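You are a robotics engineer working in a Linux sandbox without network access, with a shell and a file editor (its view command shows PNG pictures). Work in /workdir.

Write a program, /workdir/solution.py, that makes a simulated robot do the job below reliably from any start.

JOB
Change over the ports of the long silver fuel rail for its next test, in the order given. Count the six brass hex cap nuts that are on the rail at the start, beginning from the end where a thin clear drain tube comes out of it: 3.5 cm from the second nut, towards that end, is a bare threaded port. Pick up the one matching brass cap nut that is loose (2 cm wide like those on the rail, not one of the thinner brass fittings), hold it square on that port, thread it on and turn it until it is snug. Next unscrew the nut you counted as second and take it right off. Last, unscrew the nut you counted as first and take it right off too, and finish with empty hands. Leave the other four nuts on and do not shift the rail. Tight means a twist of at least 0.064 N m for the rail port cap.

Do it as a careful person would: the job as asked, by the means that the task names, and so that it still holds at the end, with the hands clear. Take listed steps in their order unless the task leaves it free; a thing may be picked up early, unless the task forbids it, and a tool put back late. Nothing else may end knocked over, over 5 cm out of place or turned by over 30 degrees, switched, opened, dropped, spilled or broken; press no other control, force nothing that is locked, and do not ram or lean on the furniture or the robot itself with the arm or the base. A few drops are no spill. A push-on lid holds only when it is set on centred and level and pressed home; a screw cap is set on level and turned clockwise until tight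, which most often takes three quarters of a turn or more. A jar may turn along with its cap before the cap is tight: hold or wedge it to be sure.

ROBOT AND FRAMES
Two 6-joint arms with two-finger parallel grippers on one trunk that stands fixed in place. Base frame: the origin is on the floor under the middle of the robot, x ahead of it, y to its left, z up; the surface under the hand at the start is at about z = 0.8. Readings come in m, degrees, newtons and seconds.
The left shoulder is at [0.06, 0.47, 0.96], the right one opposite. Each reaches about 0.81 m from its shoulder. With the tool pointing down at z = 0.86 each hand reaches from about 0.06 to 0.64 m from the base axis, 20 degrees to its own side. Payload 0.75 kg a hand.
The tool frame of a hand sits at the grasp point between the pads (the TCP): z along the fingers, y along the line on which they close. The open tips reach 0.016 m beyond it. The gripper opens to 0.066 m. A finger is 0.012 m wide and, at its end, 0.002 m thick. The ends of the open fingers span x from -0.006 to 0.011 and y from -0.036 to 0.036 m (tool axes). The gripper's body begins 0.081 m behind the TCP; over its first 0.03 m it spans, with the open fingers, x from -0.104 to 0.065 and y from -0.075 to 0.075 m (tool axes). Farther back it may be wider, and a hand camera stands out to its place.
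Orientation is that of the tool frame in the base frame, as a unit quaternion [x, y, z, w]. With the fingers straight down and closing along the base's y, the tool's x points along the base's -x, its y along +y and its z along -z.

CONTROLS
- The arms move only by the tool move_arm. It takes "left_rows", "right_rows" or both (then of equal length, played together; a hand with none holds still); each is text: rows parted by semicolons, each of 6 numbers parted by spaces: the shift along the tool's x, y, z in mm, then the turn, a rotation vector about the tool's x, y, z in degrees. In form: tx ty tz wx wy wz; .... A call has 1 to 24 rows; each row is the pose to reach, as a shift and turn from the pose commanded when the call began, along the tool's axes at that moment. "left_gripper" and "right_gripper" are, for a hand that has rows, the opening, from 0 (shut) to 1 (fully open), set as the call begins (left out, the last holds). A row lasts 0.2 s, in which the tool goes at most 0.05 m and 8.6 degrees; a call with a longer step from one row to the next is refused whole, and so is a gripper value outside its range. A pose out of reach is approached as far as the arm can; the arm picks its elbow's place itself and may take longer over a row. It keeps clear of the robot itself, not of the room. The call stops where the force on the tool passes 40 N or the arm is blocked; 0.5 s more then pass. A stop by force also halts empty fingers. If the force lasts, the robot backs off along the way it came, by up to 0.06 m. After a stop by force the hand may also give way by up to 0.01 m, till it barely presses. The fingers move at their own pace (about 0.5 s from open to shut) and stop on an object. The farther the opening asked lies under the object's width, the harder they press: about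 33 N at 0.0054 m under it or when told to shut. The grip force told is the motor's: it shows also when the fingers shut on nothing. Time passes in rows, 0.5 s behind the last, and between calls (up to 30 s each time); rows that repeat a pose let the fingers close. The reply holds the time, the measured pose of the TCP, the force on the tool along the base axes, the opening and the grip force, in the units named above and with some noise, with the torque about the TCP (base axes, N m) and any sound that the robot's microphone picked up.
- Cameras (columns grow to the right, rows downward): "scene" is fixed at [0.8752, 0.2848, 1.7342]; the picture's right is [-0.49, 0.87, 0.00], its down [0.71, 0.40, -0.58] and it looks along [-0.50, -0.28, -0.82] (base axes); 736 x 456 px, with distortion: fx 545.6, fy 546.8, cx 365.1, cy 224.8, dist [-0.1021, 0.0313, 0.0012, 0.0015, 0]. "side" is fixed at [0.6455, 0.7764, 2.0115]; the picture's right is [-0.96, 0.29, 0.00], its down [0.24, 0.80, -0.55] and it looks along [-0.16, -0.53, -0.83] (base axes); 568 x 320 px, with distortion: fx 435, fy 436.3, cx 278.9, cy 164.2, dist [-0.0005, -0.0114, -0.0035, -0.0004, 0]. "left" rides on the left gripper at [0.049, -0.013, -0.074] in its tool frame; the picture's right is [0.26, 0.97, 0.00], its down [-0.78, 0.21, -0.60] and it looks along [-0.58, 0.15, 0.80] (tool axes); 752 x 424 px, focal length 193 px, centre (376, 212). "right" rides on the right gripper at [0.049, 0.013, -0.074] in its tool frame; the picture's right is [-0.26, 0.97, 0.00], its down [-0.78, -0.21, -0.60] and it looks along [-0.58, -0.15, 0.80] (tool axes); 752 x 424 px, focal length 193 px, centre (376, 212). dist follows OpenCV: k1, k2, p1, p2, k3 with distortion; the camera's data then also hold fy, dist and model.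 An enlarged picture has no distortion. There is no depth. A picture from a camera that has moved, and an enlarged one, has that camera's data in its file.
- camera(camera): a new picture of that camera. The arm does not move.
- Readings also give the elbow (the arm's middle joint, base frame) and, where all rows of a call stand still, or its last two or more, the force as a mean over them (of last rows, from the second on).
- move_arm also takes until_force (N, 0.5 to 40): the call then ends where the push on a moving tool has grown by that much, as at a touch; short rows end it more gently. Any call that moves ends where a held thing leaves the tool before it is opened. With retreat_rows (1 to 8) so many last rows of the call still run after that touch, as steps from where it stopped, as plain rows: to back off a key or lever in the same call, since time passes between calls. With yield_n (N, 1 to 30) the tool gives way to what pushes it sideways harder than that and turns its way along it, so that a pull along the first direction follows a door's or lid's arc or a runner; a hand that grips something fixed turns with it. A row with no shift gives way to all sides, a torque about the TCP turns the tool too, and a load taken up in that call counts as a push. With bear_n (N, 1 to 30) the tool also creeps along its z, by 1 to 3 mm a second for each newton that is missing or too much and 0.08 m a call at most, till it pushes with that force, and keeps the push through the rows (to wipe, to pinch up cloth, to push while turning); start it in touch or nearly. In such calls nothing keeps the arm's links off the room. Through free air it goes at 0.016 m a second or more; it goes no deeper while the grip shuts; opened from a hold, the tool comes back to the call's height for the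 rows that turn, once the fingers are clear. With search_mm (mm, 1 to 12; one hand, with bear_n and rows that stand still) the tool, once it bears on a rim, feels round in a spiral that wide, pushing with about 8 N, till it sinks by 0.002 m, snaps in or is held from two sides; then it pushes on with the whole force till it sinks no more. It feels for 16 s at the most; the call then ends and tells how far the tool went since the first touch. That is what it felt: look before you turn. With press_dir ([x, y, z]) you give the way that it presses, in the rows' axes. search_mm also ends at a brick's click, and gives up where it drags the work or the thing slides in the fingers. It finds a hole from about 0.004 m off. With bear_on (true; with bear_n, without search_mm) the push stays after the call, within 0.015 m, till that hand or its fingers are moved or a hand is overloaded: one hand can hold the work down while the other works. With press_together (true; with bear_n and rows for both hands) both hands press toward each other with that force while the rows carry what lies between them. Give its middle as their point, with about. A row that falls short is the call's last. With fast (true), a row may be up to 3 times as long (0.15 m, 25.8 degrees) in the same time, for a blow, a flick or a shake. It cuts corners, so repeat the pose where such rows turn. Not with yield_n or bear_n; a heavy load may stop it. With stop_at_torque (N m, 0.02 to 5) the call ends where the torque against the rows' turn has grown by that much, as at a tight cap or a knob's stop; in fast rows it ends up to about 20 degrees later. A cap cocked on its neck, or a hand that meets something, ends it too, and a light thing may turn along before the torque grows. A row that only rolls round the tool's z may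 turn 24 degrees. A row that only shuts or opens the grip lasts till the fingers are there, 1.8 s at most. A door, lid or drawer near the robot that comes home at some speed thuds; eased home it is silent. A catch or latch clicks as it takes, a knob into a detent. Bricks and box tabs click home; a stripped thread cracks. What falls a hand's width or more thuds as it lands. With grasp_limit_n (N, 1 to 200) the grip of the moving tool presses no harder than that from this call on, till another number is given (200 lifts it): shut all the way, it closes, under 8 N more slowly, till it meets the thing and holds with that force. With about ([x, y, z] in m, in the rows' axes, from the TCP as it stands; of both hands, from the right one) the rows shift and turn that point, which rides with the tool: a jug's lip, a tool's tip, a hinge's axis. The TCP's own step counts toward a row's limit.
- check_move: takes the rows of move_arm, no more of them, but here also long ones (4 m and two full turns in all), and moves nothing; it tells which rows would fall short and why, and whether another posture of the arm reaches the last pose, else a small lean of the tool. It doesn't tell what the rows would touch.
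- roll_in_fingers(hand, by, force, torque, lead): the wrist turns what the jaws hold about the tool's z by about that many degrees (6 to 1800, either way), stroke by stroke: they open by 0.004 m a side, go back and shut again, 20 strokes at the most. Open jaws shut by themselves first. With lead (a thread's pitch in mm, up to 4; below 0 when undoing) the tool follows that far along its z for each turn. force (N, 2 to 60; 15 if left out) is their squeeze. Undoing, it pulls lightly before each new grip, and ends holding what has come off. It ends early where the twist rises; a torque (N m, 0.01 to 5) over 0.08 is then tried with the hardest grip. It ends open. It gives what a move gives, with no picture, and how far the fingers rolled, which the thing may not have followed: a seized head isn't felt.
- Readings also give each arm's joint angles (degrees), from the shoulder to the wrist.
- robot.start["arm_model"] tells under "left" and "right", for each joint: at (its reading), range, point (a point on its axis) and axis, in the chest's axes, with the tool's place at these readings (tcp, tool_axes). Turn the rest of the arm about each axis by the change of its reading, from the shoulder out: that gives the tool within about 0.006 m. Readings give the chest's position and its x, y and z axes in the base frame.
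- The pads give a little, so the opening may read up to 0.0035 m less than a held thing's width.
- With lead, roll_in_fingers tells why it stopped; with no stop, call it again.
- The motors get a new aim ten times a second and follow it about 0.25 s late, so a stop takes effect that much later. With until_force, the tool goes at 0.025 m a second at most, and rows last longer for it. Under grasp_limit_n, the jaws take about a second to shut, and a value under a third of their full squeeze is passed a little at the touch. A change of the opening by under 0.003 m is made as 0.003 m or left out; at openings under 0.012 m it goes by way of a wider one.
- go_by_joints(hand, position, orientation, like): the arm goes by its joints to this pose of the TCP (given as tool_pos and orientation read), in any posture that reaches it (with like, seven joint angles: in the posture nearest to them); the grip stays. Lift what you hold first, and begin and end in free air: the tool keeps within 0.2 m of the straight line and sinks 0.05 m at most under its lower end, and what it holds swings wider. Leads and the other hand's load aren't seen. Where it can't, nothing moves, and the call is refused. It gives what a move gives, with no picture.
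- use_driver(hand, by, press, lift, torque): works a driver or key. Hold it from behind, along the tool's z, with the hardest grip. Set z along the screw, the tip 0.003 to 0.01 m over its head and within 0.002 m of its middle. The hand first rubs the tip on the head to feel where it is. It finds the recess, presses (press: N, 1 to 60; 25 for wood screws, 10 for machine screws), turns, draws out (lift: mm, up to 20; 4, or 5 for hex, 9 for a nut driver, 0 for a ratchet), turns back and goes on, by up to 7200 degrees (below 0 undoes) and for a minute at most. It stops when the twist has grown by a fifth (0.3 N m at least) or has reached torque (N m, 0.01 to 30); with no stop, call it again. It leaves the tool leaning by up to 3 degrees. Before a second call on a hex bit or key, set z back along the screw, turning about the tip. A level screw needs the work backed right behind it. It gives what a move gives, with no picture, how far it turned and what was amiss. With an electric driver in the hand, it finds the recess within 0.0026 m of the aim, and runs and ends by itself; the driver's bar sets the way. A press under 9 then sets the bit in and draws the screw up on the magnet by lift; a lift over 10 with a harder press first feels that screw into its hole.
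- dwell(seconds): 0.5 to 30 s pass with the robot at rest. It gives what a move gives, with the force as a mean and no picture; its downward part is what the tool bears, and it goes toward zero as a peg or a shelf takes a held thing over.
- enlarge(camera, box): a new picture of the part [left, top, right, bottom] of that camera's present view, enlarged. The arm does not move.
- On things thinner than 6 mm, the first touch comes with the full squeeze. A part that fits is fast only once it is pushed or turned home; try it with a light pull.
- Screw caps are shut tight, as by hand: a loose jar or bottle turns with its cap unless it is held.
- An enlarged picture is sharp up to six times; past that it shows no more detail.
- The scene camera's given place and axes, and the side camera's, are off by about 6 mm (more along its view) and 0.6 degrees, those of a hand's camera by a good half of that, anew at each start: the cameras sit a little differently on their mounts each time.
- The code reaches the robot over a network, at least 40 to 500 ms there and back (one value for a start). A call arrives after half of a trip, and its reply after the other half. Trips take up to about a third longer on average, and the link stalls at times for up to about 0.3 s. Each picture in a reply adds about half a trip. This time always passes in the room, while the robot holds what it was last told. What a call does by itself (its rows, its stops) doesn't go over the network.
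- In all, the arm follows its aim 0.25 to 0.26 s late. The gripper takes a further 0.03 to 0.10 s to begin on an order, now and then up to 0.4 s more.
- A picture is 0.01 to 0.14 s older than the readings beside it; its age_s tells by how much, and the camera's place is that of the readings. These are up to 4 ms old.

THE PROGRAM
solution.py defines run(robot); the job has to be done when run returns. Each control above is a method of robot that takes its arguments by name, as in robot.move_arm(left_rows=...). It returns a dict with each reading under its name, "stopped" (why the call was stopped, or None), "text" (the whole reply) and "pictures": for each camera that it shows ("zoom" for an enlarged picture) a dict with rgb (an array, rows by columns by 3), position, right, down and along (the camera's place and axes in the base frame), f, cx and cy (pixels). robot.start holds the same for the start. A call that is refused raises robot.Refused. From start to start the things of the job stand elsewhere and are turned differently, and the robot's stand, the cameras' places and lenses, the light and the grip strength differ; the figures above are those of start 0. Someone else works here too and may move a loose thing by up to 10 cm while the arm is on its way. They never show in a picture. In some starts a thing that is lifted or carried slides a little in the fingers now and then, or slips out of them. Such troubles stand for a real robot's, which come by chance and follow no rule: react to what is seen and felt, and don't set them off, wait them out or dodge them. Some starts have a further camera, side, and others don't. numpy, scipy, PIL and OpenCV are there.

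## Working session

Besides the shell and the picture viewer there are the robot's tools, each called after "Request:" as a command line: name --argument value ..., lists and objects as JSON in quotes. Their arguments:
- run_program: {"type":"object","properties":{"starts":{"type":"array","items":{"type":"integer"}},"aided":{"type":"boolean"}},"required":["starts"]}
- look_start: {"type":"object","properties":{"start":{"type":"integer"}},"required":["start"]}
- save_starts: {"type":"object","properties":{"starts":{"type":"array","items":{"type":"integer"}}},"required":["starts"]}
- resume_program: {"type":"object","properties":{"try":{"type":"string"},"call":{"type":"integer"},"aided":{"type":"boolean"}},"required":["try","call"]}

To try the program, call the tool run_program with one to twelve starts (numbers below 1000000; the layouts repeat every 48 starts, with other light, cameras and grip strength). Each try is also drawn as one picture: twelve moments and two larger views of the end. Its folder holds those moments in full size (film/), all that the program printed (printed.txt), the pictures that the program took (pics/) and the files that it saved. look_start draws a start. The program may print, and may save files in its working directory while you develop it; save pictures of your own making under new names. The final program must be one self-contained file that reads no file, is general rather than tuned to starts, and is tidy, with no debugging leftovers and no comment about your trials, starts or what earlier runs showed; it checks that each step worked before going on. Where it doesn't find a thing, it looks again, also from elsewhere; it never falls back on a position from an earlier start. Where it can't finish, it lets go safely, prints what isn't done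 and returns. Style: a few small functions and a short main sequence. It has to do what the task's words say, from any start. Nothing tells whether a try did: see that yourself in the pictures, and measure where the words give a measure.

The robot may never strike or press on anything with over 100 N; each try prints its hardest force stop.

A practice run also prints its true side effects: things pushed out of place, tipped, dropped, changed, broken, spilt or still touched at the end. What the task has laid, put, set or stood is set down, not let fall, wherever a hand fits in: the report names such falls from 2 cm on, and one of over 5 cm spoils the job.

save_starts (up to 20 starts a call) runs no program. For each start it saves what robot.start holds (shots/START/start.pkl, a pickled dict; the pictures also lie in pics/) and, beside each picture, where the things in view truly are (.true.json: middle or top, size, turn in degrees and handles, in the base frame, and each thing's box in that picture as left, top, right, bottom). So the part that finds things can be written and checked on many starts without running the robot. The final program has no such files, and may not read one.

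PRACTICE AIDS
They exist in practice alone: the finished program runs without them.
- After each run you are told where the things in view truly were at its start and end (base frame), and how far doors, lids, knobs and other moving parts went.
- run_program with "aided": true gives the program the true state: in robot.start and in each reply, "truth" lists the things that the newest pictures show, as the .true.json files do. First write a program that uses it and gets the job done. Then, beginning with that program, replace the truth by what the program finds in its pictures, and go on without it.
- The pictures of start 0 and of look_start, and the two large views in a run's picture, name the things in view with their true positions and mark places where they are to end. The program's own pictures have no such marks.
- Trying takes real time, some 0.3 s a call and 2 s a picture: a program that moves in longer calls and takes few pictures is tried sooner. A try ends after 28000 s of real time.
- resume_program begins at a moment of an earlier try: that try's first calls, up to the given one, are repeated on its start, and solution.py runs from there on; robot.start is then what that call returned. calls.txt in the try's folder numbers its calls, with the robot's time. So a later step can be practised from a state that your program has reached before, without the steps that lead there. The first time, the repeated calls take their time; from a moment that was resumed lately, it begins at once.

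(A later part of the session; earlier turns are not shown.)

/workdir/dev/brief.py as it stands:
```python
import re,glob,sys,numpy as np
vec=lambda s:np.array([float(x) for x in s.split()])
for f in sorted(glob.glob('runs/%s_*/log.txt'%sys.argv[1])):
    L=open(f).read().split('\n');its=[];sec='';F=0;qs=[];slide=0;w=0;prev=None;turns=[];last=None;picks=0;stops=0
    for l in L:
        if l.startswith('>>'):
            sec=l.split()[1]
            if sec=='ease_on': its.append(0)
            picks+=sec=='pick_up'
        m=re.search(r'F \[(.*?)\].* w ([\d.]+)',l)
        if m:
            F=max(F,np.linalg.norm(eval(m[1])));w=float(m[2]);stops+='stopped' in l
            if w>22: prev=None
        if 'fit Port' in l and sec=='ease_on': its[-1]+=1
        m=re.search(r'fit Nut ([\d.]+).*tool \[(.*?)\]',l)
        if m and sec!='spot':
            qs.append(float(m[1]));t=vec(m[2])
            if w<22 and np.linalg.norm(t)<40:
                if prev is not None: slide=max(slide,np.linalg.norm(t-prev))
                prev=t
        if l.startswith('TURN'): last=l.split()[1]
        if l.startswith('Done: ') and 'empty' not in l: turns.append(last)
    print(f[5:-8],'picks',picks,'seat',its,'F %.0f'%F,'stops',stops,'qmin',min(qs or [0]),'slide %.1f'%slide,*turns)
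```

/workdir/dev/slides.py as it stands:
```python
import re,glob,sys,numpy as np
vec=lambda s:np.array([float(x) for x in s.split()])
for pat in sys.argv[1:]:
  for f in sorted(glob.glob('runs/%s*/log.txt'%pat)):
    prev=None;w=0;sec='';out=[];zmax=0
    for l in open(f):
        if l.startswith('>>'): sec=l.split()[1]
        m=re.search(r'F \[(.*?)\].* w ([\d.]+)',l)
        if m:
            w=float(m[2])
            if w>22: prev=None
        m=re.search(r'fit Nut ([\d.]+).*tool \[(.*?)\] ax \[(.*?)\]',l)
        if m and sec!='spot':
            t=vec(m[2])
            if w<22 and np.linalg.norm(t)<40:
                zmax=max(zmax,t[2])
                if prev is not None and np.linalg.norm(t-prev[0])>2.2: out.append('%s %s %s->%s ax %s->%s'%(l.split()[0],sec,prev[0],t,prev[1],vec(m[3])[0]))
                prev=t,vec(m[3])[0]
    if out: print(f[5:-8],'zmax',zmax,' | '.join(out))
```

Request:
run_program --starts '[151,126,62,94,96,98,110,49]'

```text
start 151: the program ran to its end; ended at 479 s after 347 calls; force stops 0; side effects: none; picture: runs/032_start151/film.png
truly, at the start (base frame, m): fuel rail assembly middle [0.506, 0.139, 0.844], turned 179.0 degrees; rail port cap middle [0.424, -0.073, 0.879], turned 179.0 degrees; rail port cap middle [0.424, 0.257, 0.879], turned 179.0 degrees; rail port cap middle [0.424, 0.293, 0.879], turned 179.0 degrees; rail port cap middle [0.424, 0.109, 0.879], turned 179.0 degrees; rail drain tube middle [0.251, -0.172, 0.837]; rail port cap middle [0.35, 0.0, 0.811], turned -90.0 degrees; rail port cap middle [0.423, 0.37, 0.879], turned 179.0 degrees; holder drain tube middle [0.484, 0.172, 0.845]; rail port cap middle [0.423, 0.406, 0.879], turned 179.0 degrees; two-clip lead housing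 middle [0.701, 0.316, 0.808], turned -179.0 degrees
truly, at the end (base frame, m): fuel rail assembly middle [0.506, 0.139, 0.844], turned 179.0 degrees; rail port cap middle [0.423, 0.406, 0.879], turned 179.0 degrees; rail port cap middle [0.423, 0.37, 0.879], turned 179.0 degrees; rail port cap middle [0.371, 0.559, 0.811], turned -66.0 degrees; rail port cap middle [0.424, 0.293, 0.879], turned 179.0 degrees; rail port cap middle [0.424, 0.257, 0.879], turned 179.0 degrees; socket latch button middle [0.65, -0.515, 0.883], slid to -0.0 (shut 0.0, open 0.004); rail drain tube middle [0.251, -0.172, 0.837]; holder drain tube middle [0.484, 0.172, 0.845]; test key middle [0.658, -0.639, 0.863], slid to -0.0 (shut 0.0, open 0.002); crocodile clip middle [0.685, 0.527, 0.804], turned -90.0 degrees; clip jaw lever middle [0.685, 0.54, 0.804], turned to -0.0 degrees (shut 0.0, open 26.0); rail port cap middle [0.52, -0.156, 0.811], turned -146.0 degrees; two-clip lead middle [0.705, 0.427, 0.802]; rail port cap middle [0.424, 0.075, 0.879], turned -87.0 degrees; two-clip lead middle [0.711, 0.425, 0.803]
truly, parts that move: clip jaw lever turns from 0 (shut) to 26 (open) degrees: -0 at the start, -0 to -0 on the way, -0 at the end; clip jaw lever turns from 0 (shut) to 26 (open) degrees: -0 at the start, -0 to -0 on the way, -0 at the end; socket latch button slides from 0 (shut) to 4 (open) mm: -0 at the start, -0 to -0 on the way, -0 at the end; test key slides from 0 (shut) to 2 (open) mm: -0 at the start, -0 to -0 on the way, -0 at the end; ohm key slides from 0 (shut) to 2 (open) mm: -0 at the start, -0 to -0 on the way, -0 at the end; clip jaw lever turns from 0 (shut) to 26 (open) degrees: -0 at the start, -0 to -0 on the way, -0 at the end
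150 The cap nut came tight after 720 degrees.
REAL 858 s

start 126: the program ran to its end; ended at 621 s after 496 calls; force stops 0; side effects: none; picture: runs/032_start126/film.png
truly, at the start (base frame, m): fuel rail assembly middle [0.583, 0.056, 0.844], turned -179.0 degrees; rail port cap middle [0.506, -0.158, 0.879], turned -179.0 degrees; rail drain tube middle [0.34, -0.267, 0.811]; rail port cap middle [0.501, 0.024, 0.879], turned -179.0 degrees; rail port cap middle [0.4, 0.05, 0.811], turned -90.0 degrees; rail port cap middle [0.498, 0.172, 0.879], turned -179.0 degrees; holder drain tube middle [0.56, 0.088, 0.845]; rail port cap middle [0.497, 0.208, 0.879], turned -179.0 degrees
truly, at the end (base frame, m): fuel rail assembly middle [0.583, 0.056, 0.844], turned -179.0 degrees; rail port cap middle [0.494, 0.322, 0.879], turned -179.0 degrees; rail port cap middle [0.495, 0.285, 0.879], turned -179.0 degrees; rail drain tube middle [0.34, -0.267, 0.811]; rail port cap middle [0.497, 0.208, 0.879], turned -179.0 degrees; rail port cap middle [0.498, 0.172, 0.879], turned -179.0 degrees; rail port cap middle [0.412, 0.18, 0.811], turned -149.0 degrees; socket latch button middle [0.7, -0.465, 0.883], slid to -0.0 (shut 0.0, open 0.004); rail port cap middle [0.431, -0.131, 0.811], turned -142.0 degrees; test key middle [0.708, -0.589, 0.863], slid to -0.0 (shut 0.0, open 0.002); power key middle [0.708, -0.644, 0.863], slid to -0.0 (shut 0.0, open 0.002)
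truly, parts that move: socket latch button slides from 0 (shut) to 4 (open) mm: -0 at the start, -0 to -0 on the way, -0 at the end; test key slides from 0 (shut) to 2 (open) mm: -0 at the start, -0 to -0 on the way, -0 at the end; power key slides from 0 (shut) to 2 (open) mm: -0 at the start, -0 to -0 on the way, -0 at the end
260 The cap nut came tight after 735 degrees.
REAL 836 s

start 62: the program ran to its end; ended at 739 s after 471 calls; force stops 0; side effects: none; picture: runs/032_start62/film.png
truly, at the start (base frame, m): fuel rail assembly middle [0.462, -0.011, 0.844], turned -3.0 degrees; rail port cap middle [0.3, -0.15, 0.811], turned -90.0 degrees; holder drain tube middle [0.483, -0.045, 0.845]; rail port cap middle [0.54, -0.132, 0.879], turned -3.0 degrees; rail port cap middle [0.539, -0.168, 0.879], turned -3.0 degrees; rail port cap middle [0.536, -0.245, 0.879], turned -3.0 degrees; rail port cap middle [0.535, -0.281, 0.879], turned -3.0 degrees; rail port cap middle [0.545, 0.016, 0.879], turned -3.0 degrees; rail port cap middle [0.552, 0.198, 0.879], turned -3.0 degrees; large centring ring middle [0.683, -0.132, 0.807], turned -90.0 degrees; small centring ring middle [0.684, -0.029, 0.807], turned -90.0 degrees; drilled centring ring middle [0.689, -0.245, 0.807], turned -90.0 degrees
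truly, at the end (base frame, m): fuel rail assembly middle [0.462, -0.011, 0.844], turned -3.0 degrees; rail port cap middle [0.535, -0.281, 0.879], turned -3.0 degrees; rail port cap middle [0.43, 0.242, 0.811], turned 29.0 degrees; rail port cap middle [0.536, -0.245, 0.879], turned -3.0 degrees; socket latch button middle [0.6, -0.665, 0.883], slid to -0.0 (shut 0.0, open 0.004); clip jaw lever middle [0.635, 0.39, 0.804], turned to -0.0 degrees (shut 0.0, open 26.0); crocodile clip middle [0.635, 0.377, 0.804], turned -90.0 degrees; rail port cap middle [0.363, 0.154, 0.811], turned 4.0 degrees; rail port cap middle [0.539, -0.168, 0.879], turned -3.0 degrees; clip jaw lever middle [0.67, 0.396, 0.804], turned to -0.0 degrees (shut 0.0, open 26.0); crocodile clip middle [0.676, 0.387, 0.804], turned -90.0 degrees; rail port cap middle [0.54, -0.132, 0.879], turned -3.0 degrees; A15 big round plug middle [0.694, 0.364, 0.809], turned 5.0 degrees; wiring loom middle [0.7, 0.606, 0.818], turned -90.0 degrees; two-clip lead middle [0.654, 0.277, 0.802]; two-clip lead middle [0.661, 0.275, 0.803]
truly, parts that move: clip jaw lever turns from 0 (shut) to 26 (open) degrees: -0 at the start, -0 to -0 on the way, -0 at the end; clip jaw lever turns from 0 (shut) to 26 (open) degrees: -0 at the start, -0 to -0 on the way, -0 at the end; socket latch button slides from 0 (shut) to 4 (open) mm: -0 at the start, -0 to -0 on the way, -0 at the end; test key slides from 0 (shut) to 2 (open) mm: -0 at the start, -0 to -0 on the way, -0 at the end; clip jaw lever turns from 0 (shut) to 26 (open) degrees: -0 at the start, -0 to -0 on the way, -0 at the end
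241 The cap nut came tight after 738 degrees.
REAL 863 s

start 94: the program ran to its end; ended at 515 s after 372 calls; force stops 0; side effects: none; picture: runs/032_start94/film.png
truly, at the start (base frame, m): fuel rail assembly middle [0.54, 0.1, 0.844], turned -180.0 degrees; rail port cap middle [0.46, -0.113, 0.879], turned -180.0 degrees; rail drain tube middle [0.299, -0.237, 0.815]; rail port cap middle [0.35, 0.0, 0.811], turned -90.0 degrees; rail port cap middle [0.458, 0.069, 0.879], turned -180.0 degrees; rail port cap middle [0.455, 0.367, 0.879], turned -180.0 degrees; holder drain tube middle [0.517, 0.133, 0.845]; rail port cap middle [0.456, 0.217, 0.879], turned -180.0 degrees
truly, at the end (base frame, m): fuel rail assembly middle [0.54, 0.1, 0.844], turned -180.0 degrees; rail port cap middle [0.455, 0.367, 0.879], turned -180.0 degrees; rail port cap middle [0.455, 0.33, 0.879], turned -180.0 degrees; rail port cap middle [0.456, 0.253, 0.879], turned -180.0 degrees; rail port cap middle [0.456, 0.217, 0.879], turned -180.0 degrees; rail drain tube middle [0.3, -0.237, 0.815]; socket latch button middle [0.65, -0.515, 0.883], slid to -0.0 (shut 0.0, open 0.004); rail port cap middle [0.536, -0.192, 0.811], turned -153.0 degrees; crocodile clip middle [0.685, 0.527, 0.804], turned -90.0 degrees; clip jaw lever middle [0.685, 0.54, 0.804], turned to -0.0 degrees (shut 0.0, open 26.0); holder drain tube middle [0.517, 0.133, 0.845]; two-clip lead middle [0.705, 0.427, 0.802]; two-clip lead middle [0.711, 0.425, 0.803]; rail port cap middle [0.356, 0.097, 0.811], turned -132.0 degrees; clip jaw lever middle [0.72, 0.546, 0.804], turned to -0.0 degrees (shut 0.0, open 26.0)
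truly, parts that move: clip jaw lever turns from 0 (shut) to 26 (open) degrees: -0 at the start, -0 to -0 on the way, -0 at the end; clip jaw lever turns from 0 (shut) to 26 (open) degrees: -0 at the start, -0 to -0 on the way, -0 at the end; socket latch button slides from 0 (shut) to 4 (open) mm: -0 at the start, -0 to -0 on the way, -0 at the end; clip jaw lever turns from 0 (shut) to 26 (open) degrees: -0 at the start, -0 to -0 on the way, -0 at the end
192 The cap nut came tight after 720 degrees.
REAL 940 s

start 96: the program ran to its end; ended at 637 s after 469 calls; force stops 0; side effects: none; picture: runs/032_start96/film.png
truly, at the start (base frame, m): fuel rail assembly middle [0.505, 0.061, 0.844], turned 2.0 degrees; rail port cap middle [0.35, -0.05, 0.811], turned -90.0 degrees; rail port cap middle [0.594, -0.09, 0.879], turned 2.0 degrees; holder drain tube middle [0.529, 0.029, 0.845]; rail port cap middle [0.592, -0.054, 0.879], turned 2.0 degrees; rail port cap middle [0.597, -0.167, 0.879], turned 2.0 degrees; rail port cap middle [0.579, 0.276, 0.879], turned 2.0 degrees; rail port cap middle [0.598, -0.203, 0.879], turned 2.0 degrees; rail port cap middle [0.586, 0.094, 0.879], turned 2.0 degrees
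truly, at the end (base frame, m): fuel rail assembly middle [0.505, 0.061, 0.844], turned 2.0 degrees; rail port cap middle [0.462, 0.338, 0.811], turned 44.0 degrees; socket latch button middle [0.65, -0.565, 0.883], slid to -0.0 (shut 0.0, open 0.004); rail port cap middle [0.455, 0.206, 0.811], turned -35.0 degrees; rail port cap middle [0.598, -0.203, 0.879], turned 2.0 degrees; crocodile clip middle [0.685, 0.477, 0.804], turned -90.0 degrees; clip jaw lever middle [0.685, 0.49, 0.804], turned to -0.0 degrees (shut 0.0, open 26.0); test key middle [0.658, -0.689, 0.863], slid to -0.0 (shut 0.0, open 0.002); rail port cap middle [0.597, -0.167, 0.879], turned 2.0 degrees; two-clip lead middle [0.705, 0.377, 0.802]; clip jaw lever middle [0.72, 0.496, 0.804], turned to -0.0 degrees (shut 0.0, open 26.0); two-clip lead middle [0.711, 0.375, 0.803]; rail port cap middle [0.585, 0.128, 0.879], turned -111.0 degrees; crocodile clip middle [0.726, 0.487, 0.804], turned -90.0 degrees
truly, parts that move: clip jaw lever turns from 0 (shut) to 26 (open) degrees: -0 at the start, -0 to -0 on the way, -0 at the end; clip jaw lever turns from 0 (shut) to 26 (open) degrees: -0 at the start, -0 to -0 on the way, -0 at the end; socket latch button slides from 0 (shut) to 4 (open) mm: -0 at the start, -0 to -0 on the way, -0 at the end; test key slides from 0 (shut) to 2 (open) mm: -0 at the start, -0 to -0 on the way, -0 at the end; clip jaw lever turns from 0 (shut) to 26 (open) degrees: -0 at the start, -0 to -0 on the way, -0 at the end
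208 The cap nut came tight after 756 degrees.
REAL 741 s

start 98: the program ran to its end; ended at 590 s after 373 calls; force stops 0; side effects: none; picture: runs/032_start98/film.png
truly, at the start (base frame, m): fuel rail assembly middle [0.553, 0.197, 0.844], turned 180.0 degrees; rail port cap middle [0.471, -0.015, 0.879], turned 180.0 degrees; rail drain tube middle [0.31, -0.121, 0.795]; rail port cap middle [0.4, 0.0, 0.811], turned -90.0 degrees; rail port cap middle [0.471, 0.167, 0.879], turned 180.0 degrees; rail port cap middle [0.47, 0.315, 0.879], turned 180.0 degrees; rail port cap middle [0.47, 0.351, 0.879], turned 180.0 degrees; holder drain tube middle [0.53, 0.23, 0.845]; rail port cap middle [0.47, 0.428, 0.879], turned 180.0 degrees; rail port cap middle [0.47, 0.464, 0.879], turned 180.0 degrees
truly, at the end (base frame, m): fuel rail assembly middle [0.553, 0.197, 0.844], turned 180.0 degrees; rail port cap middle [0.47, 0.464, 0.879], turned 180.0 degrees; rail port cap middle [0.47, 0.428, 0.879], turned 180.0 degrees; rail port cap middle [0.47, 0.351, 0.879], turned 180.0 degrees; rail port cap middle [0.47, 0.315, 0.879], turned 180.0 degrees; rail port cap middle [0.596, 0.366, 0.811], turned 142.0 degrees; holder drain tube middle [0.53, 0.23, 0.845]; socket latch button middle [0.7, -0.515, 0.883], slid to -0.0 (shut 0.0, open 0.004); rail port cap middle [0.471, 0.133, 0.879], turned -84.0 degrees; rail drain tube middle [0.31, -0.121, 0.795]; test key middle [0.708, -0.639, 0.863], slid to -0.0 (shut 0.0, open 0.002)
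truly, parts that move: socket latch button slides from 0 (shut) to 4 (open) mm: -0 at the start, -0 to -0 on the way, -0 at the end; test key slides from 0 (shut) to 2 (open) mm: -0 at the start, -0 to -0 on the way, -0 at the end; clip jaw lever turns from 0 (shut) to 26 (open) degrees: -0 at the start, -0 to -0 on the way, -0 at the end
153 The cap nut came tight after 721 degrees.
REAL 641 s

start 110: the program ran to its end; ended at 608 s after 474 calls; force stops 0; side effects: none; picture: runs/032_start110/film.png
truly, at the start (base frame, m): fuel rail assembly middle [0.462, -0.011, 0.844], turned -3.0 degrees; rail port cap middle [0.3, -0.15, 0.811], turned -90.0 degrees; rail port cap middle [0.552, 0.198, 0.879], turned -3.0 degrees; rail port cap middle [0.545, 0.016, 0.879], turned -3.0 degrees; holder drain tube middle [0.483, -0.045, 0.845]; rail port cap middle [0.54, -0.132, 0.879], turned -3.0 degrees; rail port cap middle [0.539, -0.169, 0.879], turned -3.0 degrees; rail port cap middle [0.536, -0.245, 0.879], turned -3.0 degrees; rail port cap middle [0.535, -0.282, 0.879], turned -3.0 degrees; two-clip lead housing middle [0.651, 0.166, 0.808], turned -179.0 degrees; two-clip lead middle [0.655, 0.277, 0.802]; two-clip lead middle [0.661, 0.275, 0.803]; A15 lead housing middle [0.688, 0.172, 0.808], turned -180.0 degrees
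truly, at the end (base frame, m): fuel rail assembly middle [0.462, -0.011, 0.844], turned -3.0 degrees; rail port cap middle [0.535, -0.282, 0.879], turned -3.0 degrees; rail port cap middle [0.429, 0.242, 0.811], turned 29.0 degrees; rail port cap middle [0.536, -0.245, 0.879], turned -3.0 degrees; socket latch button middle [0.6, -0.665, 0.883], slid to -0.0 (shut 0.0, open 0.004); clip jaw lever middle [0.635, 0.39, 0.804], turned to -0.0 degrees (shut 0.0, open 26.0); crocodile clip middle [0.635, 0.377, 0.804], turned -90.0 degrees; rail port cap middle [0.365, 0.152, 0.811], turned 4.0 degrees; rail port cap middle [0.539, -0.169, 0.879], turned -3.0 degrees; clip jaw lever middle [0.67, 0.396, 0.804], turned to -0.0 degrees (shut 0.0, open 26.0); crocodile clip middle [0.676, 0.387, 0.804], turned -90.0 degrees; rail port cap middle [0.54, -0.132, 0.879], turned -3.0 degrees; A15 big round plug middle [0.694, 0.364, 0.809], turned 5.0 degrees; wiring loom middle [0.701, 0.605, 0.818], turned -90.0 degrees; two-clip lead middle [0.655, 0.277, 0.802]; two-clip lead middle [0.661, 0.275, 0.803]
truly, parts that move: clip jaw lever turns from 0 (shut) to 26 (open) degrees: -0 at the start, -0 to -0 on the way, -0 at the end; clip jaw lever turns from 0 (shut) to 26 (open) degrees: -0 at the start, -0 to -0 on the way, -0 at the end; socket latch button slides from 0 (shut) to 4 (open) mm: -0 at the start, -0 to -0 on the way, -0 at the end; test key slides from 0 (shut) to 2 (open) mm: -0 at the start, -0 to -0 on the way, -0 at the end; clip jaw lever turns from 0 (shut) to 26 (open) degrees: -0 at the start, -0 to -0 on the way, -0 at the end
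246 The cap nut came tight after 751 degrees.
REAL 754 s

start 49: the program ran to its end; ended at 482 s after 356 calls; force stops 0; side effects: none; picture: runs/032_start49/film.png
truly, at the start (base frame, m): fuel rail assembly middle [0.513, 0.096, 0.844], turned 177.0 degrees; rail port cap middle [0.421, -0.112, 0.879], turned 177.0 degrees; rail port cap middle [0.436, 0.218, 0.879], turned 177.0 degrees; rail drain tube middle [0.243, -0.202, 0.838]; rail port cap middle [0.438, 0.254, 0.879], turned 177.0 degrees; rail port cap middle [0.429, 0.07, 0.879], turned 177.0 degrees; rail port cap middle [0.442, 0.331, 0.879], turned 177.0 degrees; rail port cap middle [0.35, 0.0, 0.811], turned -90.0 degrees; rail port cap middle [0.444, 0.367, 0.879], turned 177.0 degrees; holder drain tube middle [0.492, 0.13, 0.845]
truly, at the end (base frame, m): fuel rail assembly middle [0.513, 0.096, 0.844], turned 177.0 degrees; rail port cap middle [0.444, 0.367, 0.879], turned 177.0 degrees; rail port cap middle [0.442, 0.331, 0.879], turned 177.0 degrees; rail port cap middle [0.418, 0.54, 0.811], turned -74.0 degrees; rail port cap middle [0.438, 0.254, 0.879], turned 177.0 degrees; rail port cap middle [0.436, 0.218, 0.879], turned 177.0 degrees; socket latch button middle [0.65, -0.515, 0.883], slid to -0.0 (shut 0.0, open 0.004); rail drain tube middle [0.243, -0.202, 0.838]; rail port cap middle [0.521, -0.178, 0.811], turned -145.0 degrees; crocodile clip middle [0.685, 0.527, 0.804], turned -90.0 degrees; holder drain tube middle [0.492, 0.13, 0.845]; clip jaw lever middle [0.685, 0.54, 0.804], turned to -0.0 degrees (shut 0.0, open 26.0); two-clip lead middle [0.704, 0.427, 0.802]; two-clip lead middle [0.711, 0.425, 0.803]; clip jaw lever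 middle [0.72, 0.546, 0.804], turned to -0.0 degrees (shut 0.0, open 26.0)
truly, parts that move: clip jaw lever turns from 0 (shut) to 26 (open) degrees: -0 at the start, -0 to -0 on the way, -0 at the end; clip jaw lever turns from 0 (shut) to 26 (open) degrees: -0 at the start, -0 to -0 on the way, -0 at the end; socket latch button slides from 0 (shut) to 4 (open) mm: -0 at the start, -0 to -0 on the way, -0 at the end; power key slides from 0 (shut) to 2 (open) mm: -0 at the start, -0 to -0 on the way, -0 at the end; clip jaw lever turns from 0 (shut) to 26 (open) degrees: -0 at the start, -0 to -0 on the way, -0 at the end
154 The cap nut came tight after 736 degrees.
REAL 852 s
```

```bash
cd /workdir; python3 dev/brief.py 032; python3 dev/slides.py 032 | cut -c1-200; cat src/[a-f]_*.py > solution.py; python3 dev/lint.py solution.py; awk 'length>120' solution.py; python3 -c "import solution"; md5sum solution.py; wc -l solution.py
```

```text
032_start110 picks 1 seat [10] F 30 stops 0 qmin 0.61 slide 1.0 -751 775 818
032_start126 picks 1 seat [38] F 36 stops 0 qmin 0.6 slide 2.4 -735 748 816
032_start151 picks 1 seat [10] F 33 stops 0 qmin 0.56 slide 2.8 -720 838 834
032_start49 picks 1 seat [8] F 34 stops 0 qmin 0.6 slide 1.7 -736 834 837
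032_start62 picks 1 seat [7] F 29 stops 0 qmin 0.65 slide 0.4 -738 779 818
032_start94 picks 1 seat [13] F 32 stops 0 qmin 0.59 slide 4.1 -720 837 825
032_start96 picks 1 seat [13] F 35 stops 0 qmin 0.59 slide 0.4 -756 764 824
032_start98 picks 1 seat [6] F 31 stops 0 qmin 0.6 slide 2.7 -721 723 744
032_start126 zmax 23.8 387 line_up [ 7.9  0.1 22.3]->[ 9.9 -0.1 23.6] ax -30.6->-36.4
032_start151 zmax 24.1 314 line_up [ 1.2 -0.1 21.3]->[ 0.8 -0.2 24.1] ax 0.1->-0.1
032_start94 zmax 26.5 251 line_up [ 4.   0.2 20.4]->[ 3.5  0.  24.5] ax -10.6->-10.4 | 358 set_down [ 2.2  0.1 18.5]->[ 2.6 -0.  22.1] ax 0.2->-3.2
032_start98 zmax 24.7 352 line_up [ 6.8  0.  20.2]->[ 8.  -0.  22.4] ax -25.5->-26.5 | 357 set_down [ 8.  -0.  22.4]->[ 9.5  0.  24.7] ax -26.5->-31.7
0db12bb37aa6600d775cec1d0b00221d  solution.py
1158 solution.py
```

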